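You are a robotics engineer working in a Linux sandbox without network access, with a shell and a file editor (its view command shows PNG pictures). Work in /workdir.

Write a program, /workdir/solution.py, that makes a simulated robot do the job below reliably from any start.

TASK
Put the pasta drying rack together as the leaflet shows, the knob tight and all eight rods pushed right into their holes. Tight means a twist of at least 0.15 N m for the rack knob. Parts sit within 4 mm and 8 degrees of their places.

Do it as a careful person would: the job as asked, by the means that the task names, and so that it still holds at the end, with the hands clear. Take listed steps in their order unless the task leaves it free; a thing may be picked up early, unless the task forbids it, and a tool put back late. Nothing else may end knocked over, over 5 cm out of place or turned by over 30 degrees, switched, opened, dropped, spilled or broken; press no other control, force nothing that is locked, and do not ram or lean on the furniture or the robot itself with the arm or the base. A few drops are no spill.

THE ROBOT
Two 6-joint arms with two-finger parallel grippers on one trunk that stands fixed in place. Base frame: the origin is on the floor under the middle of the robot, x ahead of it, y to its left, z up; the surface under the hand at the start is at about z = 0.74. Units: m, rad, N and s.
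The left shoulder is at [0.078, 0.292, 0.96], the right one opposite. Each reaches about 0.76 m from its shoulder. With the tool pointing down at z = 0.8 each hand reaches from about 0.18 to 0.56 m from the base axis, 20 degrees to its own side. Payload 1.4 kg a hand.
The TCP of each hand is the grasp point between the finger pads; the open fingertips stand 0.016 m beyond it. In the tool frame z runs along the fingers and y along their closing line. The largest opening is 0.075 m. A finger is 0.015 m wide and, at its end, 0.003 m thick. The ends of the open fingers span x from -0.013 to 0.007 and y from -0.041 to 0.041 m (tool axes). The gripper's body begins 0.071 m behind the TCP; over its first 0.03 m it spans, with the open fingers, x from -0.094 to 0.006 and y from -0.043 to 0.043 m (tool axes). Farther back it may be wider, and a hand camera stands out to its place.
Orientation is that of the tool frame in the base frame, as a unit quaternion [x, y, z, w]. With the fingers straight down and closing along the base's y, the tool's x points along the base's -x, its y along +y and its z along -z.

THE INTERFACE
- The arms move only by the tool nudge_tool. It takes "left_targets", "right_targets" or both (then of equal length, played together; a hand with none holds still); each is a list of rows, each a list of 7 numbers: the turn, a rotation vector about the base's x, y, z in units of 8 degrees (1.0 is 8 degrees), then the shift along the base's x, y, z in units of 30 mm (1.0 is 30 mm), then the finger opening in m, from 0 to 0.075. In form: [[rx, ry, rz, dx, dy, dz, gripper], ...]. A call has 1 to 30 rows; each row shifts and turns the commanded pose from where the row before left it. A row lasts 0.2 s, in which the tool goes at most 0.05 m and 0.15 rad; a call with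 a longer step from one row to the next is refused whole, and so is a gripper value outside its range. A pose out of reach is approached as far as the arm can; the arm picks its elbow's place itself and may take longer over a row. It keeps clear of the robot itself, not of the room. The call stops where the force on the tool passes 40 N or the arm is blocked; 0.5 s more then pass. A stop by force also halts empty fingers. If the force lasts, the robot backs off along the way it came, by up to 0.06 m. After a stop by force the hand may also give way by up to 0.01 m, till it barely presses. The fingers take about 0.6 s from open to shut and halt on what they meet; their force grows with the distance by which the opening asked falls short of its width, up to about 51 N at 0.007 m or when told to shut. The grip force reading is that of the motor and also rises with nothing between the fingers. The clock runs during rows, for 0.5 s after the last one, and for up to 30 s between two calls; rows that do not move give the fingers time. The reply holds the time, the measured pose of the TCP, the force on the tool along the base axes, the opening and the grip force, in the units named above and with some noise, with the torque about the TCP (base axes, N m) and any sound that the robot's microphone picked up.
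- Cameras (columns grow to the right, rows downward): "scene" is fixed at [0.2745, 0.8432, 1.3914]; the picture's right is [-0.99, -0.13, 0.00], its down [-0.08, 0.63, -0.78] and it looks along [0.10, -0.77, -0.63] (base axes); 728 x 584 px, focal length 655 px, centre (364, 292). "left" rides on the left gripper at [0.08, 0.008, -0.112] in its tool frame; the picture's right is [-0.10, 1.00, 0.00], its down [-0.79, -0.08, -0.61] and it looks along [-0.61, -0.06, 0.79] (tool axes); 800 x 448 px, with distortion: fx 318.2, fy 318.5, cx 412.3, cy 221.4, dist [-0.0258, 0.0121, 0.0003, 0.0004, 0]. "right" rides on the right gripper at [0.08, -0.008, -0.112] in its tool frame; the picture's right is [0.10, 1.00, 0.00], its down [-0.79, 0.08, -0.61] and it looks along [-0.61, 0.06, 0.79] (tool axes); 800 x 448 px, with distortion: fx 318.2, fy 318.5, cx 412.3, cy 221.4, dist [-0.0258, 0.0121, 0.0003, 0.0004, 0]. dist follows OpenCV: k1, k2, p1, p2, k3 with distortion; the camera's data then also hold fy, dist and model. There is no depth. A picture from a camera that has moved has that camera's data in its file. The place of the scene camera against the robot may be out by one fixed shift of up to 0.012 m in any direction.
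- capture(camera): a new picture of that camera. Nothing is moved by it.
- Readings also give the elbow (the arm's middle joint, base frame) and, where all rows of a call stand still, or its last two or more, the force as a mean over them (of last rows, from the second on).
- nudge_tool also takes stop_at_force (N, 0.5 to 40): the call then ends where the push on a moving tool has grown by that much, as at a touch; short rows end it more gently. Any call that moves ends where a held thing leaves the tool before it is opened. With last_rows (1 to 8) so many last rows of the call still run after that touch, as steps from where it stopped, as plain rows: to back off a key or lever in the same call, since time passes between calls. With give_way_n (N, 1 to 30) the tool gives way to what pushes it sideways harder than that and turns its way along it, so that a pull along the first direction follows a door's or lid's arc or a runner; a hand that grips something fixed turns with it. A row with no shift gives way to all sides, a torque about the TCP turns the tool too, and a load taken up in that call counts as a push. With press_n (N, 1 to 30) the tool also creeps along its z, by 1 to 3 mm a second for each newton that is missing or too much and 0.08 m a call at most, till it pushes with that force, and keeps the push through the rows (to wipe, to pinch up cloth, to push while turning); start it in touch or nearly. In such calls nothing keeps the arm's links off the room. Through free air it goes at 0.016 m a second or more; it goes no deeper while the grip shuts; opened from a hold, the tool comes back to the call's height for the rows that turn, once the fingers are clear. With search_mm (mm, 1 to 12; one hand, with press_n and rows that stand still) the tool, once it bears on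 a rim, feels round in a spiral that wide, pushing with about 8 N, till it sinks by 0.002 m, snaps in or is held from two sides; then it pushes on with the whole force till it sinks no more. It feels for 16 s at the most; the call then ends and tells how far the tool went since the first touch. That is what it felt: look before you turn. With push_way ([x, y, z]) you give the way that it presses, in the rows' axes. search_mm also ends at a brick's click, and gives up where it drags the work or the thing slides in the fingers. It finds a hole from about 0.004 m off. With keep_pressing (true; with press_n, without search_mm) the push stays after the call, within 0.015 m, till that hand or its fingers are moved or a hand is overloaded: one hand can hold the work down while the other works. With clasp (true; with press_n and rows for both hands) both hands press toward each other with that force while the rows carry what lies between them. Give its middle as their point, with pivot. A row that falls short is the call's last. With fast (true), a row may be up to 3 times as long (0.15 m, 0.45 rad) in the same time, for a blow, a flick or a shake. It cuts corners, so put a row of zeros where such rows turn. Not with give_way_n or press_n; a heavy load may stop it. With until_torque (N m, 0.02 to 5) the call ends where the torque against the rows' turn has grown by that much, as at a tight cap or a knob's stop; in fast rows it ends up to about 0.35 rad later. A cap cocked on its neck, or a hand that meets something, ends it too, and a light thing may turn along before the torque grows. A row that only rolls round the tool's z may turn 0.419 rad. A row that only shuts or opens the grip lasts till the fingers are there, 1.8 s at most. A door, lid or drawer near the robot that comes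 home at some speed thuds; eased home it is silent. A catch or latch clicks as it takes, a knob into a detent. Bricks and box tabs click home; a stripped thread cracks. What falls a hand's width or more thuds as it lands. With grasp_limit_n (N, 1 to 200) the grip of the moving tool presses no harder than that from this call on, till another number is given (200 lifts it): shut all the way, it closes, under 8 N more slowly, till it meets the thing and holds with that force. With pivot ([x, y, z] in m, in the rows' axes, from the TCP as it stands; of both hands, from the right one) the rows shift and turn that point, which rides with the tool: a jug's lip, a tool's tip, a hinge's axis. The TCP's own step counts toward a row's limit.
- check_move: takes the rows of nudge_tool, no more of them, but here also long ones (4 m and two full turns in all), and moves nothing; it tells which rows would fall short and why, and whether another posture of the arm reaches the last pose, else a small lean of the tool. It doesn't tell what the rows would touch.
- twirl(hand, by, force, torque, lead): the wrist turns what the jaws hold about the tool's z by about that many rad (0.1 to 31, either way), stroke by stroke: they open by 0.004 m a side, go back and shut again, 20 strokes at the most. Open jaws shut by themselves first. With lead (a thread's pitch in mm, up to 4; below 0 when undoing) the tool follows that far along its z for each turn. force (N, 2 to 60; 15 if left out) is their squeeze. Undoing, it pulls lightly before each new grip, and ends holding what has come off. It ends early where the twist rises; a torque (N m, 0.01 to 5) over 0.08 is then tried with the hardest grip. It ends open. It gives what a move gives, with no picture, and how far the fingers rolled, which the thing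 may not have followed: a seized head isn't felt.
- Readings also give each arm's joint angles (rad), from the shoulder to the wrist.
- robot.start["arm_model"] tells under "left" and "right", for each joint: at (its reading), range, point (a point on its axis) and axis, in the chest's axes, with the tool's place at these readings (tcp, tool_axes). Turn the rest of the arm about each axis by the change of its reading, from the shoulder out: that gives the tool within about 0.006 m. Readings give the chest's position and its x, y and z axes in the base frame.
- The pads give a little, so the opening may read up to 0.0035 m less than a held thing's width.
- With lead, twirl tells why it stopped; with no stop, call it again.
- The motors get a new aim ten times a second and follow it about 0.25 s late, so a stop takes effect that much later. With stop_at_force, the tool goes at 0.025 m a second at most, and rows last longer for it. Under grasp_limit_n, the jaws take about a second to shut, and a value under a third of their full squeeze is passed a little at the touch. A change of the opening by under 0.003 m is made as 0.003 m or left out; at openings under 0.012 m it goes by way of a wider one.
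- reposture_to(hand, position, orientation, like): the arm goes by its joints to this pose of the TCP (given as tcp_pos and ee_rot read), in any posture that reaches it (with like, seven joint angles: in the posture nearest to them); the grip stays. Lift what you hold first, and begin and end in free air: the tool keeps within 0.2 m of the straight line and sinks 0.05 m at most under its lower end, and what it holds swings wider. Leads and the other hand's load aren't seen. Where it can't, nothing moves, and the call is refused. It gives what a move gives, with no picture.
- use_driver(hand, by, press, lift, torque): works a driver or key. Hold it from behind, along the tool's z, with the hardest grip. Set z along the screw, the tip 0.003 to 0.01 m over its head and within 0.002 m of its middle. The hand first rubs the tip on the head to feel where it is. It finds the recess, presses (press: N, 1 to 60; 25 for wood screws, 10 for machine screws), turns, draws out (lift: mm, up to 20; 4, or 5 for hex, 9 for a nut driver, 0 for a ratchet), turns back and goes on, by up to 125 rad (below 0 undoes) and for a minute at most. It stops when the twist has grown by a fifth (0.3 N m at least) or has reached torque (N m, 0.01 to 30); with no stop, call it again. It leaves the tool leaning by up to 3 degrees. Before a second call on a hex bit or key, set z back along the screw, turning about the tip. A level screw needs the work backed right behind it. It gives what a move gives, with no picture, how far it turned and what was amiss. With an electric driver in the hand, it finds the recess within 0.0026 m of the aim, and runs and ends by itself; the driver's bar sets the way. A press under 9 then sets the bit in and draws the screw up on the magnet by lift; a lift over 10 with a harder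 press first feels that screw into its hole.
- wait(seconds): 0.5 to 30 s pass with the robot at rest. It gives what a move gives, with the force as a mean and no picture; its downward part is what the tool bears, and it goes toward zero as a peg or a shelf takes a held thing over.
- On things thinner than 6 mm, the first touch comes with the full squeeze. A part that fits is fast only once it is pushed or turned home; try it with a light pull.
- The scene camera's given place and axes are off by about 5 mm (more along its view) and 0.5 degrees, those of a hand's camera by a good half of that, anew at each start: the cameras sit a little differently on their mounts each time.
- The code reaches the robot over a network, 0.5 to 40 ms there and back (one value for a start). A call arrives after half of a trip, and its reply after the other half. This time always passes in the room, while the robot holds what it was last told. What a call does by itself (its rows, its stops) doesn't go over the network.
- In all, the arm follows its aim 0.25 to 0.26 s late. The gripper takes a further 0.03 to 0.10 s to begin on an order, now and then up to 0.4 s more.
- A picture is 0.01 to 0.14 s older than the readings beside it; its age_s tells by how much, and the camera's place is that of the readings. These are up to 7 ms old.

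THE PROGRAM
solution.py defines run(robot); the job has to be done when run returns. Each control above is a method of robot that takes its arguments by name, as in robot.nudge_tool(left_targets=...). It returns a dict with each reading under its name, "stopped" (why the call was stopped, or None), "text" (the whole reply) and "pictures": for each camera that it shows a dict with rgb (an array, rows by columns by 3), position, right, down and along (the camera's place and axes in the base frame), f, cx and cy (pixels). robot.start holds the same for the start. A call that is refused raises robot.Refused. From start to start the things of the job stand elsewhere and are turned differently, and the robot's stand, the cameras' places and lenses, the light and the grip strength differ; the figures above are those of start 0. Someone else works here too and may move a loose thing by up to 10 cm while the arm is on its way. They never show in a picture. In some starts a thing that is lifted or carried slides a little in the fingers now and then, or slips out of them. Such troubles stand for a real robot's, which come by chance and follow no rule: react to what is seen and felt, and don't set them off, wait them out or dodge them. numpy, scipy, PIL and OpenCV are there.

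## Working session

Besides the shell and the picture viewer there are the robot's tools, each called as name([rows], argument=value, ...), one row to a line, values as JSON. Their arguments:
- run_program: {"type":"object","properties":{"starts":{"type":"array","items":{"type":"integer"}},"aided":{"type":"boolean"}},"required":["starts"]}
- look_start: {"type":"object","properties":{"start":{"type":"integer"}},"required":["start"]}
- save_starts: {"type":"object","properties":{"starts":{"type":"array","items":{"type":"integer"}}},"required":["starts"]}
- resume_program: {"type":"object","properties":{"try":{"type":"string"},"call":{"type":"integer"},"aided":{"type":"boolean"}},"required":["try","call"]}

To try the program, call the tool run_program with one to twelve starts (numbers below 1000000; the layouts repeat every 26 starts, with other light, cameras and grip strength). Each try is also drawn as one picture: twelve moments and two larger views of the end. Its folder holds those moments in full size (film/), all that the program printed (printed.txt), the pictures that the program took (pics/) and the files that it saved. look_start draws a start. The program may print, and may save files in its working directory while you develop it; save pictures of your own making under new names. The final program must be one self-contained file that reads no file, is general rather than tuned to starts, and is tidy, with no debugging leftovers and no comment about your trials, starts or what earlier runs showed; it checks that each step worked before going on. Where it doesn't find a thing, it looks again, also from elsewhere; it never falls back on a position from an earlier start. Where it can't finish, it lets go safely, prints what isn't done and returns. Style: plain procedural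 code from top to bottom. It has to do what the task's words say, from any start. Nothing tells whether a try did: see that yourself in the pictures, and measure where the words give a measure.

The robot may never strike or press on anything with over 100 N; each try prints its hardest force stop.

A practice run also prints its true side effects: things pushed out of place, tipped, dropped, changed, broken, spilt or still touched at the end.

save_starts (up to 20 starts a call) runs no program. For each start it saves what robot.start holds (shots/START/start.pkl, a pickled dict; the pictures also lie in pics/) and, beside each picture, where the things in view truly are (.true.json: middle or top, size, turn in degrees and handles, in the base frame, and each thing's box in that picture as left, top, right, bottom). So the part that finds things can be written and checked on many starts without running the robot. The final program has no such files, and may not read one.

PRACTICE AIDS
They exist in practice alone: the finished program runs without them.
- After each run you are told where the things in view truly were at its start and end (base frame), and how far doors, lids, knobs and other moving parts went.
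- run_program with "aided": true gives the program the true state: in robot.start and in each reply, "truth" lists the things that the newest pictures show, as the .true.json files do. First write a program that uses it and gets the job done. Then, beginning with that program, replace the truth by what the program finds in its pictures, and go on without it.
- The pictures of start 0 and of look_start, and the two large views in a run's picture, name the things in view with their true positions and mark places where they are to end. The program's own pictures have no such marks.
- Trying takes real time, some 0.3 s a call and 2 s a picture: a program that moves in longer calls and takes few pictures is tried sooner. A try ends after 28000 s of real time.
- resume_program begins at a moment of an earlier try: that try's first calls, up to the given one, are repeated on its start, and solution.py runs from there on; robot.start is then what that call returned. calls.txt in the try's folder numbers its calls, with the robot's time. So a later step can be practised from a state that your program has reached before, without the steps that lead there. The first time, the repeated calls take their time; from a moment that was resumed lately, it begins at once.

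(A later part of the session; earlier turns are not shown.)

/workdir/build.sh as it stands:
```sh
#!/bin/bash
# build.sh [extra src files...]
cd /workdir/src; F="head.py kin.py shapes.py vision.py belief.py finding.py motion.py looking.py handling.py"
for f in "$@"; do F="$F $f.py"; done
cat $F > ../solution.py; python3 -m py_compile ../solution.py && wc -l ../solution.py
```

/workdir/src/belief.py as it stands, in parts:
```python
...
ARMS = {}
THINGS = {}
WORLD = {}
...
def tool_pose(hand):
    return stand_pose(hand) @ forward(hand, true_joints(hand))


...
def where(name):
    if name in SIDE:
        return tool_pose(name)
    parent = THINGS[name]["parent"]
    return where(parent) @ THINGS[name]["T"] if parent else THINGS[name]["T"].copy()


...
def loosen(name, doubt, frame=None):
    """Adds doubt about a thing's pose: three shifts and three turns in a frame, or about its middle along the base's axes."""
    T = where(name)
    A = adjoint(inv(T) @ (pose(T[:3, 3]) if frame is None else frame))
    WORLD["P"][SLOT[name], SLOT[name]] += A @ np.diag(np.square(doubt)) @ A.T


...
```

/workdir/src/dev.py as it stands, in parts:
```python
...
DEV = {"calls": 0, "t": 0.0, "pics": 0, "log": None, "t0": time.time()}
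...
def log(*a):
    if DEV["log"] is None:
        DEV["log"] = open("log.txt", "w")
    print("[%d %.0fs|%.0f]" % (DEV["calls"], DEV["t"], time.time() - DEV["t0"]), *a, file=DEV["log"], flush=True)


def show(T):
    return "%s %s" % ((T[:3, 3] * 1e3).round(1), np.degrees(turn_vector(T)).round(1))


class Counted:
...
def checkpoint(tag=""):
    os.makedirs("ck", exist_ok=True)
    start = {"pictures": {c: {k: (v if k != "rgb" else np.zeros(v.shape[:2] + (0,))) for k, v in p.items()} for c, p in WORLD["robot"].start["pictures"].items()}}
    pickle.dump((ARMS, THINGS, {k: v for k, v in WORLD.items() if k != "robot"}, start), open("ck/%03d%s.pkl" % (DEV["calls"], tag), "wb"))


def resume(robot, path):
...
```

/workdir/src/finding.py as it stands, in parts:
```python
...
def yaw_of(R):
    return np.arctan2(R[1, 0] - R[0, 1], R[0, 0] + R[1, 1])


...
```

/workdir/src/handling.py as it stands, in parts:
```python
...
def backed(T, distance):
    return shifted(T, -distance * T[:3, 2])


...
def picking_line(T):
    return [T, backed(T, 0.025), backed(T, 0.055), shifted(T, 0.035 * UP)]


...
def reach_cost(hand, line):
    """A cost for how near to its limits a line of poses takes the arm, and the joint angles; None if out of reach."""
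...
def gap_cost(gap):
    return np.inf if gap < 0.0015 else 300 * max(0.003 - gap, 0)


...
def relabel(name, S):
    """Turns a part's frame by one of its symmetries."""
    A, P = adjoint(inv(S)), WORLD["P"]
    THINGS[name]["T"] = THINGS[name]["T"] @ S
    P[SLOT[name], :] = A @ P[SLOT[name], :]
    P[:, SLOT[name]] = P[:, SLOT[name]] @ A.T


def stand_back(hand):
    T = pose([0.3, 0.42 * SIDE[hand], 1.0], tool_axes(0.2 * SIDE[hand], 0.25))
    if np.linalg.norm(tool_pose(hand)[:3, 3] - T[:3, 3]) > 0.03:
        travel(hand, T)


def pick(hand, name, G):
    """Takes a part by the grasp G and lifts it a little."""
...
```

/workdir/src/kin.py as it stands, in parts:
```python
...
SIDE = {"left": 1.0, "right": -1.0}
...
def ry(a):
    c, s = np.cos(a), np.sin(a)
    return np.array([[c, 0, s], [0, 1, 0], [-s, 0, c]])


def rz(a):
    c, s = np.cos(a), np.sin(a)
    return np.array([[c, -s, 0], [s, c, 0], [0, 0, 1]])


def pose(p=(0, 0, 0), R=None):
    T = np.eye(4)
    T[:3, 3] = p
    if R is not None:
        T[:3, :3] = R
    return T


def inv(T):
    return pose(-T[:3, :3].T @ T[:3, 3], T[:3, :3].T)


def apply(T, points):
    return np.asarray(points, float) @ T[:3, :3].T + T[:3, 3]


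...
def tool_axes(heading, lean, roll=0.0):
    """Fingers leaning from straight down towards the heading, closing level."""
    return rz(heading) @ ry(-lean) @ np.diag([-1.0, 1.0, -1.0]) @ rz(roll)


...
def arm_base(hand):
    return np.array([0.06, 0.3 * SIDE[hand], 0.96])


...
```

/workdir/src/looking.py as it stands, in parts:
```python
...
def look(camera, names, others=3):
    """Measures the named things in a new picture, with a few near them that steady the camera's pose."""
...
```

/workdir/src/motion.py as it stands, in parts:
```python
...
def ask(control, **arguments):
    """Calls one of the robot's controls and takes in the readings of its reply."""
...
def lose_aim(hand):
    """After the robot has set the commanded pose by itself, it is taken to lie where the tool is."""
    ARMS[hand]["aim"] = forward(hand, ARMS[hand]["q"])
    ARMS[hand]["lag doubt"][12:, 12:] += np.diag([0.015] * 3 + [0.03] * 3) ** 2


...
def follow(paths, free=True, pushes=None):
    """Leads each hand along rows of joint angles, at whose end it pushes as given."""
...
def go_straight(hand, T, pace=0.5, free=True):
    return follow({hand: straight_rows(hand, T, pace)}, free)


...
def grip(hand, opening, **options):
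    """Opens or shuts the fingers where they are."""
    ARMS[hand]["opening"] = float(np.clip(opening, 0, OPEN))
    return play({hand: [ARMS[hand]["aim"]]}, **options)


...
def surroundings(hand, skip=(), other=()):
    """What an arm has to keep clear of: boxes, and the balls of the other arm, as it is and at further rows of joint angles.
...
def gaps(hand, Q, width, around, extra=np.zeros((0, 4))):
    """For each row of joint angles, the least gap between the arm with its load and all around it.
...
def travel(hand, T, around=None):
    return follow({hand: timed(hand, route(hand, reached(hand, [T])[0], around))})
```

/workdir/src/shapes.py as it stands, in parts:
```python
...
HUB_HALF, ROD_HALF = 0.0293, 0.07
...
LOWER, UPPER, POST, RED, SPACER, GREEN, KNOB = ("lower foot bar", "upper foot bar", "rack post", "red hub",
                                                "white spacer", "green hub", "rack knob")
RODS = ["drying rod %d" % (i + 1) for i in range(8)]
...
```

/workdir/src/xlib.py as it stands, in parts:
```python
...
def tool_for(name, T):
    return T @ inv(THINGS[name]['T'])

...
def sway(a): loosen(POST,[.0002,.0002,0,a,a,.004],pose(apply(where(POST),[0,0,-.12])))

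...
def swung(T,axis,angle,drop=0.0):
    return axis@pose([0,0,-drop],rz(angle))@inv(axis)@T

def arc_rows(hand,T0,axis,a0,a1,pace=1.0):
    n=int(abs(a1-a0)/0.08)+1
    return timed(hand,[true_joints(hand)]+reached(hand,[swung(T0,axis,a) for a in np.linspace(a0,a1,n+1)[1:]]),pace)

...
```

```bash
cd /workdir; cat >> src/xlib.py <<'E'

def rod_grasp(x,lean):
    return pose(R=ry(-np.pi/2))@pose([x,0,0.002],tool_axes(0,np.radians(lean)))

def hole_pose(hub,k,depth):
    return where(hub)@pose(R=rz(k*np.pi/2))@pose([HUB_HALF-depth+ROD_HALF,0,0],rz(np.pi)@ry(np.pi/2))

def rod_off(rod,hub,k):
    H=hole_pose(hub,k,0)@pose([0,0,ROD_HALF]); D=inv(H)@where(rod)
    return np.concatenate([apply(D,[0,0,ROD_HALF])*1e3,np.degrees(D[:2,2])]).round(1)
E
cat > src/x11.py <<'E'

def run(robot):
    robot=Counted(robot)
    resume(robot,'/workdir/runs/028_start0/ck/487.pkl'); DEV['calls']=498
    r=ask('wait',seconds=0.5); log([t for t in r['truth'] if 'knob' in t['name']] if 'truth' in r else '')
    hand='right'; lose_aim(hand); ARMS[hand]['opening']=0.046; grip(hand,0.046)
    go_straight(hand,backed(tool_pose(hand),0.03))
    grip('left',0.06); go_straight('left',backed(tool_pose('left'),0.05))
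    loosen(LOWER,[.004,.004,0,0,0,.06]); sway(.004); loosen(POST,[0,0,0,0,0,.03]); look('left',[LOWER,UPPER,POST]); look(hand,[KNOB,GREEN,POST,RED,SPACER]); log(show(where(LOWER)),show(where(RED)))
    stand_back('left')
    G=pose([0,0,0.003],tool_axes(0,np.radians(48))); radial=np.arctan2(*(where(POST)[:3,3]-arm_base(hand))[1::-1])
    by=yaw_of(where(RED)[:3,:3])%(np.pi/2); axis=pose(where(KNOB)[:3,3]); T=axis@pose(R=rz(radial))@G
    go_straight(hand,backed(swung(T,axis,by/2),0.03)); go_straight(hand,swung(T,axis,by/2)); grip(hand,0)
    follow({hand:arc_rows(hand,T,axis,by/2,-by/2-0.02,0.5)},False); grip(hand,0.05); go_straight(hand,backed(tool_pose(hand),0.04))
    THINGS[LOWER]['T']=swung(where(LOWER),axis,-by); loosen(LOWER,[.004,.004,0,0,0,.04]); look(hand,[KNOB,GREEN,POST,RED,SPACER]); log(show(where(LOWER)),show(where(RED)))
    stand_back(hand); checkpoint()
    plan={}
    for hand,rods in (('left',RODS[4:]),('right',RODS[:4])):
        k=max(range(4),key=lambda k:SIDE[hand]*hole_pose(RED,k,0)[1,3]); opts=[]
        for rod,flip,lean,s1,s2 in product(rods,(0,np.pi),(20,30,40,50),(-15,0,15),(-45,-30,-15,0,15,30,45)):
            G=rod_grasp(-0.025,lean); A=where(rod); A=pose(A[:3,3],tool_axes(np.arctan2(A[1,2],A[0,2])+flip,0)@np.diag([-1,1,-1.])@ry(np.pi/2)@rz(np.radians(s1)))
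            B=hole_pose(RED,k,0.01)@pose(R=rz(np.radians(s2)))
            a,b=reach_cost(hand,picking_line(A@G)),reach_cost(hand,[B@G,B@pose([0,0,-.04])@G])
            if a and b:
                g=min(gaps(hand,a[1],0.025,surroundings(hand,skip=[rod],other=False)).min(),gaps(hand,b[1],0.01,surroundings(hand,other=False)).min())
                opts.append((a[0]+b[0]+gap_cost(g)+((lean-45)/30)**2+(s1/30)**2+(s2/90)**2,rod,A,G,s2,lean,s1,g))
        c,rod,A,G,s2,lean,s1,g=min(opts,key=lambda o:o[0]); log(hand,c,rod,lean,s1,s2,g)
        relabel(rod,inv(where(rod))@A); pick(hand,rod,G); look(hand,[rod]); log('in hand',show(THINGS[rod]['T']@G),ARMS[hand]['width'])
        plan[hand]=(rod,k,s2)
        travel(hand,tool_for(rod,hole_pose(RED,k,-0.025)@pose(R=rz(np.radians(s2)))))
        look(hand,[rod,RED,POST,GREEN]); log('off',rod_off(rod,RED,k))
    WORLD['plan']=plan; checkpoint()
    for hand,(rod,k,s2) in plan.items():
        go_straight(hand,tool_for(rod,hole_pose(RED,k,-0.005)@pose(R=rz(np.radians(s2)))),0.2)
        look(hand,[rod,RED,POST,GREEN]); log('off',rod_off(rod,RED,k))
    look('scene',[RED,POST,GREEN]+[p[0] for p in plan.values()]); log('off',*[rod_off(rod,RED,k) for rod,k,_ in plan.values()])
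    checkpoint()
E
./build.sh dev xlib x11
```

```text
1888 ../solution.py
```

resume_program(try="028_start0", call=498, aided=true)

```text
start 0: the program ran to its end; ended at 768 s after 41 calls; force stops 0; side effects: pasta rod03 is still touched; pasta rod13 is still touched; picture: runs/029_start0/film.png
truly, at the start (base frame, m): lower foot bar middle [0.451, 0.032, 0.754], turned -89.0 degrees; upper foot bar middle [0.254, -0.001, 0.754], turned 103.0 degrees; rack post middle [0.493, 0.236, 0.753], turned -76.0 degrees; red hub middle [0.571, 0.059, 0.752], turned -180.0 degrees; white spacer middle [0.557, -0.266, 0.757], turned 160.0 degrees; green hub middle [0.369, 0.117, 0.752], turned 152.0 degrees; drying rod middle [0.384, 0.4, 0.759], turned -77.0 degrees; drying rod middle [0.425, 0.41, 0.759], turned -77.0 degrees; drying rod middle [0.466, 0.42, 0.759], turned -77.0 degrees; drying rod middle [0.507, 0.429, 0.759], turned -77.0 degrees; drying rod middle [0.336, -0.217, 0.759], turned -86.0 degrees; drying rod middle [0.378, -0.214, 0.759], turned -86.0 degrees; drying rod middle [0.421, -0.211, 0.759], turned -86.0 degrees; drying rod middle [0.463, -0.209, 0.759], turned -86.0 degrees; rack knob middle [0.573, -0.055, 0.756], turned -94.0 degrees; rod rest middle [0.4, -0.213, 0.75], turned -86.0 degrees
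truly, at the end (base frame, m): lower foot bar middle [0.382, 0.023, 0.754], turned -173.0 degrees; upper foot bar middle [0.382, 0.023, 0.754], turned 98.0 degrees; rack post middle [0.382, 0.023, 0.876], turned -174.0 degrees; red hub middle [0.382, 0.023, 0.93], turned 94.0 degrees; white spacer middle [0.382, 0.023, 0.959], turned -175.0 degrees; green hub middle [0.382, 0.023, 0.988], turned -131.0 degrees; drying rod middle [0.384, 0.401, 0.759], turned -77.0 degrees; drying rod middle [0.425, 0.41, 0.759], turned -77.0 degrees; drying rod middle [0.466, 0.42, 0.759], turned -77.0 degrees; drying rod middle [0.375, 0.126, 0.927], turned 94.0 degrees; drying rod middle [0.337, -0.217, 0.759], turned -86.0 degrees; drying rod middle [0.379, -0.214, 0.759], turned -86.0 degrees; drying rod middle [0.421, -0.211, 0.759], turned -86.0 degrees; drying rod middle [0.39, -0.079, 0.928], turned -87.0 degrees; rack knob middle [0.382, 0.023, 1.016], turned -120.0 degrees; rod rest middle [0.4, -0.213, 0.75], turned -86.0 degrees
```

```bash
cd /workdir; cut -c1-270 runs/029_start0/log.txt | tail -60; cd runs/029_start0; ls ck | grep -v _m
```

```text
[499 708s|29] [{'name': 'rack knob', 'centre': [0.382, 0.027, 1.016], 'size': [0.032, 0.031, 0.032], 'yaw': -92.0, 'tilt': 2, 'foot_top_z': [1.0, 1.033]}]
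[504 712s|35] measure left 0.3s LO 0.94/5.5 UP 0.98/5.5 PO 0.84/5.6 r2 0.91/0.2 r1 0.89/0.3
[505 712s|37] measure right 0.1s KN 0.71/0.9 GR 0.78/0.8 RE 0.97/0.6 SP 0.77/0.7 r5 0.78/0.4
[505 712s|37] [390.1  22.5 753.8] [-0.2 -0.  35. ] [390.4  23.  929.4] [  0.6   0.5 -57.6]
[505 712s|37] route left to [299. 419. 996.] 0.0s 51 gap 20
[513 726s|51] measure right 0.3s KN 0.60/4.1 GR 0.84/4.1 RE 0.88/4.0 SP 0.78/4.1 r8 0.86/0.7 r7 0.84/0.7 r6 0.85/0.8
[513 726s|51] [388.4  26.2 753.8] [-0.2  0.   6.3] [388.7  26.6 929.4] [  0.8   0.2 -86.3]
[513 726s|51] route right to [ 297. -420.  996.] 0.2s 70 gap 12
[514 733s|55] left inf drying rod 5 20 -15 -15 -0.003471761012293068
[514 733s|55] route left to [505. 386. 803.] 0.0s 42 gap 24
[516 738s|59] measure left 0.1s r5 0.91/1.1 r6 0.89/1.2 r7 0.86/1.2 r8 0.93/1.1
[520 742s|62] settle ['left'] [np.float64(4.6)] -> 4.5 in 2 [-2.7  1.2 -5.9]
[523 744s|65] measure left 0.2s r5 0.86/1.5 r6 0.88/0.6 r7 0.91/0.5 r8 0.90/0.5
[523 744s|65] in hand [-0.5  0.8  3.6] [ 0.  -0.1  0.2] 0.0087
[523 744s|65] route left to [377. 177. 930.] 0.2s 49 gap 19
[525 751s|71] measure left 0.2s r5 0.93/0.1 RE 0.92/0.4 PO 0.57/0.4 LO 0.98/0.7 UP 0.98/0.7 r1 0.91/0.8
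[525 751s|71] off [  1.9   1.2 -27.3   0.2  -0.4]
[525 751s|72] right 1.1581970387800729 drying rod 1 50 0 -15 0.0020103870159484723
[525 751s|72] route right to [ 469. -272.  790.] 0.0s 46 gap 21
[527 756s|78] measure right 0.1s r1 0.86/0.6 r2 0.70/0.4 r3 0.77/0.4 r4 0.70/0.5
[529 760s|81] settle ['right'] [np.float64(0.5)] -> 0.5 in 0 [-0.1  0.2  0.2]
[532 762s|85] measure right 0.3s r1 0.70/1.4 r2 0.75/0.3 r3 0.74/0.3 r4 0.60/0.3
[532 762s|85] in hand [ 1.1  0.5 -0.7] [-0.6  0.9 -1.7] 0.0085
[532 762s|85] route right to [ 395. -121.  925.] 0.0s 37 gap 25
[534 764s|89] measure right 0.1s r1 0.84/0.6 RE 0.91/0.7 PO 0.81/0.6 GR 0.68/0.7 SP 0.70/0.7 LO 0.96/0.6 UP 0.87/0.6
[534 764s|89] off [ -3.3  -0.5 -24.2  -0.8  -0.5]
[536 766s|92] measure left 0.1s r5 0.91/0.0 RE 0.85/0.4 PO 0.75/0.5 LO 0.98/0.7 UP 0.99/0.7
[536 766s|92] off [ 2.8  0.1 -4.2  0.2 -0.5]
[538 768s|95] measure right 0.1s r1 0.92/0.3 RE 0.90/0.2 PO 0.81/0.3 GR 0.68/0.2 SP 0.81/0.2 LO 0.97/0.4 UP 0.90/0.4
[538 768s|95] off [ 0.9 -0.6 -4.2 -0.3 -0.5]
[539 768s|96] measure scene 0.1s RE 0.96/0.5 PO 0.79/0.4 GR 0.95/0.5 r5 0.83/0.6 r8 0.89/0.2 r7 0.91/0.2 r6 0.90/0.2
[539 768s|96] off [ 2.8  0.3 -4.   0.1 -0.5] [ 0.9 -0.6 -4.2 -0.3 -0.5]
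514.pkl
534.pkl
539.pkl
```

```bash
cd /workdir; ls; ls src; wc -l src/*.py; cat build.sh src/build.sh 2>/dev/null
```

```text
__pycache__
build.sh
mont.py
old
pics
runs
shots
solution.py
src
start0
tmp
belief.py
dev.py
dev0.py
e1.py
e2.py
finding.py
handling.py
head.py
kin.py
looking.py
motion.py
shapes.py
shapes_dev.py
vis_dev.py
vision.py
x1.py
x10.py
x11.py
x2.py
x3.py
x4.py
x5.py
x6.py
x7.py
x8.py
x9.py
xlib.py
   412 src/belief.py
    91 src/dev.py
    45 src/dev0.py
    40 src/e1.py
    33 src/e2.py
   167 src/finding.py
   182 src/handling.py
    12 src/head.py
   139 src/kin.py
   128 src/looking.py
   310 src/motion.py
   157 src/shapes.py
   153 src/shapes_dev.py
   138 src/vis_dev.py
   139 src/vision.py
    22 src/x1.py
    22 src/x10.py
    37 src/x11.py
    54 src/x2.py
    11 src/x3.py
    21 src/x4.py
    33 src/x5.py
    26 src/x6.py
    19 src/x7.py
    12 src/x8.py
    21 src/x9.py
   114 src/xlib.py
  2538 total
#!/bin/bash
# build.sh [extra src files...]
cd /workdir/src; F="head.py kin.py shapes.py vision.py belief.py finding.py motion.py looking.py handling.py"
for f in "$@"; do F="$F $f.py"; done
cat $F > ../solution.py; python3 -m py_compile ../solution.py && wc -l ../solution.py
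```

```bash
cd /workdir/src; cat head.py kin.py shapes.py
```

```text
"""Puts the pasta drying rack together as its leaflet shows."""

from functools import lru_cache
from itertools import product

import cv2
import numpy as np
from scipy.linalg import block_diag, eigh
from scipy.spatial import ConvexHull
from scipy.spatial.distance import cdist
from scipy.spatial.transform import Rotation

# ---------------------------------------------------------------- geometry

UP = np.array([0.0, 0.0, 1.0])
SIDE = {"left": 1.0, "right": -1.0}
OTHER = {"left": "right", "right": "left"}


def unit(v):
    v = np.asarray(v, float)
    return v / max(np.linalg.norm(v), 1e-12)


def cross(a, b):
    return a[..., [1, 2, 0]] * b[..., [2, 0, 1]] - a[..., [2, 0, 1]] * b[..., [1, 2, 0]]


def turn(vec):
    return cv2.Rodrigues(np.asarray(vec, float))[0]


def turn_vector(R):
    return Rotation.from_matrix(R[:3, :3]).as_rotvec()


def rx(a):
    c, s = np.cos(a), np.sin(a)
    return np.array([[1, 0, 0], [0, c, -s], [0, s, c]])


def ry(a):
    c, s = np.cos(a), np.sin(a)
    return np.array([[c, 0, s], [0, 1, 0], [-s, 0, c]])


def rz(a):
    c, s = np.cos(a), np.sin(a)
    return np.array([[c, -s, 0], [s, c, 0], [0, 0, 1]])


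def pose(p=(0, 0, 0), R=None):
    T = np.eye(4)
    T[:3, 3] = p
    if R is not None:
        T[:3, :3] = R
    return T


def inv(T):
    return pose(-T[:3, :3].T @ T[:3, 3], T[:3, :3].T)


def apply(T, points):
    return np.asarray(points, float) @ T[:3, :3].T + T[:3, 3]


def shifted(T, d):
    return pose(T[:3, 3] + d, T[:3, :3])


def displaced(T, step):
    """A pose shifted and turned about its own origin, along the base's axes."""
    return pose(T[:3, 3] + step[:3], turn(step[3:]) @ T[:3, :3])


def step_between(A, B):
    return np.concatenate([B[:3, 3] - A[:3, 3], turn_vector(B[:3, :3] @ A[:3, :3].T)])


def wrap(a, period=2 * np.pi):
    return (a + period / 2) % period - period / 2


def tool_axes(heading, lean, roll=0.0):
    """Fingers leaning from straight down towards the heading, closing level."""
    return rz(heading) @ ry(-lean) @ np.diag([-1.0, 1.0, -1.0]) @ rz(roll)


# ---------------------------------------------------------------- the arms

LOW = np.array([-2.583, -1.535, 0.035, -1.535, 0.035, -2.059])
HIGH = np.array([3.019, 2.059, 3.054, 1.535, 3.106, 2.059])
UPPER_ARM, FOREARM, WRIST, HAND, HAND_OFFSET = 0.264, np.array([0.245, 0.06]), 0.074, 0.1663, 0.044
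STRAIGHT = np.arctan2(FOREARM[1], FOREARM[0])
FLANGE = np.array([[0.0, 0, 1], [0, 1, 0], [-1, 0, 0]])


def arm_base(hand):
    return np.array([0.06, 0.3 * SIDE[hand], 0.96])


def chain(hand, q):
    """Points and axes of the six joints, and the tool's pose."""
    s = SIDE[hand]
    R = rz(-s * q[0])
    points, axes = [arm_base(hand)], [-s * UP]
    points.append(points[0] + 0.02 * R[:, 0])
    axes += [R[:, 1]] * 3
    R = R @ ry(q[1])
    points.append(points[1] + UPPER_ARM * R[:, 2])
    R = R @ ry(q[2] - np.pi / 2)
    points.append(points[2] + FOREARM[0] * R[:, 0] + FOREARM[1] * R[:, 2])
    R = R @ ry(q[3])
    points.append(points[3] + WRIST * R[:, 0])
    axes.append(s * R[:, 2])
    R = R @ rz(s * (q[4] - np.pi / 2))
    points.append(points[4])
    axes.append(-s * R[:, 0])
    R = R @ rx(-s * q[5]) @ FLANGE
    return np.array(points), np.array(axes), pose(points[4] + HAND * R[:, 2] + HAND_OFFSET * R[:, 0], R)


def forward(hand, q):
    return chain(hand, q)[2]


def jacobian(hand, q, point=(0, 0, 0)):
    """How a point that rides with the tool, and the tool's turn, follow the joints."""
    points, axes, T = chain(hand, q)
    return np.vstack([cross(axes, apply(T, point) - points).T, axes.T])


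def solve_arm(hand, T):
    """Joint angles for a tool pose and the room (rad) left to the nearest limit; below 0: out of reach."""
    s = SIDE[hand]
    w = T[:3, 3] - HAND * T[:3, 2] - HAND_OFFSET * T[:3, 0] - arm_base(hand)
    bearing = np.arctan2(w[1], w[0])
    M = rz(-bearing) @ T[:3, :3] @ FLANGE.T
    pitch = np.arctan2(-M[2, 0], M[0, 0])
    yaw = np.arcsin(np.clip(M[1, 0], -1, 1))
    roll = np.arctan2(-M[1, 2], M[1, 1])
    r = np.hypot(w[0], w[1]) - 0.02 - WRIST * np.cos(pitch)
    z = w[2] + WRIST * np.sin(pitch)
    fore = np.linalg.norm(FOREARM)
    c = (r * r + z * z - UPPER_ARM ** 2 - fore ** 2) / (2 * UPPER_ARM * fore)
    bend = np.arccos(np.clip(c, -1, 1))
    shoulder = np.arctan2(r, z) - np.arctan2(fore * np.sin(bend), UPPER_ARM + fore * np.cos(bend))
    elbow = bend + STRAIGHT
    q = np.array([-s * bearing, shoulder, elbow, wrap(pitch - shoulder - elbow + np.pi / 2), np.pi / 2 + s * yaw, -s * roll])
    return q, min((q - LOW).min(), (HIGH - q).min(), 3 * (1 - c))


# ---------------------------------------------------------------- shapes of the parts

TABLE = 0.74
HUB_HALF, ROD_HALF = 0.0293, 0.07
POST_SHOULDER, POST_COLLAR, POST_NECK, POST_HEAD, POST_END = -0.1077, 0.0419, 0.0985, 0.1227, 0.135


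def solid(corners):
    """The half-spaces of a convex body, repeated to a fixed count."""
    planes = ConvexHull(np.array(corners, float)).equations
    return np.resize(planes[np.unique(planes.round(5) + 0.0, axis=0, return_index=True)[1]], (10, 4))


def ring(half, z, angle=0.0, count=4):
    a = angle + (np.arange(count) + 0.5) * 2 * np.pi / count
    r = half / np.cos(np.pi / count)
    return np.column_stack([r * np.cos(a), r * np.sin(a), np.full(count, z)])


def new_shape(colour, boxes):
    return {"colour": colour, "boxes": np.array(boxes, float), "edges": [], "solids": [], "lathe": []}


def add_edge(shape, a, b, normal_1, normal_2):
    a, b = np.array(a, float), np.array(b, float)
    count = max(1, int(np.linalg.norm(b - a) / 0.0035))
    for i in range(count):
        shape["edges"].append(np.concatenate([a + (b - a) * (i + 1) / (count + 1), unit(b - a), unit(normal_1), unit(normal_2)]))


def add_rim(shape, corners, face, bevel=0.0, hole=False):
    """The edges round a flat face, or round a hole in it."""
    for a, b in zip(corners, np.roll(corners, -1, 0)):
        add_edge(shape, a, b, face, face if hole else unit((a + b) / 2 - corners.mean(0)) + bevel * face)


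def add_block(shape, half, bottom, top, angle=0.0, ends=(True, True)):
    low, high = ring(half, bottom, angle), ring(half, top, angle)
    shape["solids"].append(solid(np.vstack([low, high])))
    for i in range(4):
        R = rz(angle + i * np.pi / 2)
        add_edge(shape, low[i], high[i], R[:, 0], R[:, 1])
    if ends[0]:
        add_rim(shape, low, -UP)
    if ends[1]:
        add_rim(shape, high, UP)


def add_lathe(shape, profile):
    """A turned surface, from (radius, height) pairs that run upwards."""
    for (r0, z0), (r1, z1) in zip(profile, profile[1:]):
        count = max(1, int(np.hypot(r1 - r0, z1 - z0) / 0.003))
        for f in (np.arange(count) + 0.5) / count:
            shape["lathe"].append([r0 + f * (r1 - r0), z0 + f * (z1 - z0), *unit([z1 - z0, r0 - r1])])


def finished(shape):
    shape["edges"] = np.reshape(shape["edges"], (-1, 12))
    shape["lathe"] = np.reshape(shape["lathe"], (-1, 4))
    shape["solids"] = np.array(shape["solids"])
    balls = []
    for box in shape["boxes"]:
        radius = box[3:].min()
        spans = [np.linspace(radius - h, h - radius, int(np.ceil(h / radius * 1.2 - 0.3))) for h in box[3:]]
        balls += [[box[0] + x, box[1] + y, box[2] + z, radius] for x in spans[0] for y in spans[1] for z in spans[2]]
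    shape["balls"] = np.array(balls)
    return shape


def hub_shape(colour, bore):
    shape = new_shape(colour, [[0, 0, 0, HUB_HALF, HUB_HALF, 0.012]])
    add_block(shape, HUB_HALF, -0.012, 0.012)
    add_rim(shape, ring(bore, 0.012), UP, hole=True)
    for k in range(4):
        R = rz(k * np.pi / 2) @ ry(np.pi / 2)
        add_rim(shape, ring(0.0062, HUB_HALF, count=12) @ R.T, R[:, 2], hole=True)
    return finished(shape)


def spacer_shape():
    shape = new_shape("white", [[0, 0, 0, 0.014, 0.014, 0.017]])
    add_block(shape, 0.014, -0.017, 0.017)
    add_rim(shape, ring(0.0086, 0.017), UP, hole=True)
    return finished(shape)


def knob_shape():
    shape = new_shape("brown", [[0, 0, 0, 0.016, 0.016, 0.016]])
    add_lathe(shape, [(0.014, z) for z in np.linspace(-0.016, -0.002, 8)])
    add_lathe(shape, [(0.016 * np.cos(a) ** 0.8, 0.0055 + 0.0105 * np.sign(a) * np.abs(np.sin(a)) ** 0.8) for a in np.linspace(-0.3, 1.5, 14)])
    add_rim(shape, ring(0.014, -0.016, count=32), -UP)
    shape["solids"].append(solid(np.vstack([ring(0.0125, -0.016, count=8), ring(0.0125, 0.011, count=8)])))
    return finished(shape)


def bar_shape(notch_up):
    shape = new_shape("wood", [[0, 0, 0, 0.12, 0.02, 0.014]])
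    w, h, n, c = 0.02, 0.014, 0.0203, 0.002
    arm = [(0.07, h), (0.12, -0.002), (0.12, -h)]
    half = [(n, 0), (n, h - c), (n + c, h)] + arm if notch_up else arm + [(n + c, -h), (n, c - h), (n, 0)]
    profile = np.array(half + [(-x, z) for x, z in half[::-1]])
    ahead = np.roll(profile, -1, 0)
    normals = [unit([a[1] - b[1], 0, b[0] - a[0]]) for a, b in zip(profile, ahead)]
    for i, (a, b) in enumerate(zip(profile, ahead)):
        for s in (-1, 1):
            add_edge(shape, (a[0], s * w, a[1]), (b[0], s * w, b[1]), normals[i], (0, s, 0))
        if abs(a[0]) != 0.07:
            add_edge(shape, (a[0], -w, a[1]), (a[0], w, a[1]), normals[i], normals[i - 1])
    far = -h if notch_up else h
    for s in (-1, 1):
        shape["solids"].append(solid([(s * x, y, z) for x, z in half + [(n, far)] for y in (-w, w)]))
    shape["solids"].append(solid([(x, y, z) for x in (-n - c, n + c) for y in (-w, w) for z in (0, far)]))
    add_rim(shape, ring(0.0083, 0 if notch_up else h), UP, hole=True)
    return finished(shape)


def post_shape():
    shape = new_shape("wood", [[0, 0, -0.0328, 0.013, 0.013, 0.0745], [0, 0, 0, 0.008, 0.008, POST_END]])
    add_block(shape, 0.008, 0.002 - POST_END, POST_SHOULDER, ends=(True, False))
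    add_rim(shape, ring(0.006, -POST_END), -UP, bevel=1.0)
    add_block(shape, 0.013, POST_SHOULDER, POST_COLLAR)
    add_block(shape, 0.008, POST_COLLAR, POST_NECK, ends=(False, True))
    add_block(shape, 0.0055, POST_NECK, POST_HEAD, np.pi / 4, ends=(False, True))
    return finished(shape)


def rod_shape():
    """A rod along its own z."""
    shape = new_shape("wood", [[0, 0, 0, 0.005, 0.005, ROD_HALF]])
    r, c = 0.005, 0.0016
    add_lathe(shape, [(r, c - ROD_HALF), (r, ROD_HALF - c)])
    for s in (-1, 1):
        add_rim(shape, ring(r - c, s * ROD_HALF, count=10), s * UP, bevel=1.0)
        corners = ring(r, s * (ROD_HALF - c), count=10)
        for a, b in zip(corners, np.roll(corners, 1, 0)):
            out = unit((a + b) * [1, 1, 0])
            add_edge(shape, a, b, out, out + s * UP)
    shape["solids"].append(solid(np.vstack([ring(0.0043, c - ROD_HALF, count=8), ring(0.0043, ROD_HALF - c, count=8)])))
    return finished(shape)


@lru_cache(maxsize=None)
def gripper_solids(width):
    """What the fingers and the gripper's body can hide, in the tool frame."""
    finger = [(-0.007, 0, 0.016), (0.006, 0, 0.016), (-0.007, 0.003, 0.016), (0.006, 0.003, 0.016),
              (0.007, 0, -0.068), (-0.074, 0, -0.068), (0.007, 0.03, -0.068), (-0.074, 0.03, -0.068)]
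    bodies = [solid([(x, s * (width / 2 + y), z) for x, y, z in finger]) for s in (-1, 1)]
    return np.array(bodies + [solid([(x, y, z) for x in (-0.096, 0.007) for y in (-0.046, 0.046) for z in (-0.062, -0.105)])])


LOWER, UPPER, POST, RED, SPACER, GREEN, KNOB = ("lower foot bar", "upper foot bar", "rack post", "red hub",
                                                "white spacer", "green hub", "rack knob")
RODS = ["drying rod %d" % (i + 1) for i in range(8)]
SHAPES = {LOWER: bar_shape(True), UPPER: bar_shape(False), POST: post_shape(), RED: hub_shape("red", 0.0083),
          SPACER: spacer_shape(), GREEN: hub_shape("green", 0.0059), KNOB: knob_shape(), **dict.fromkeys(RODS, rod_shape())}
```

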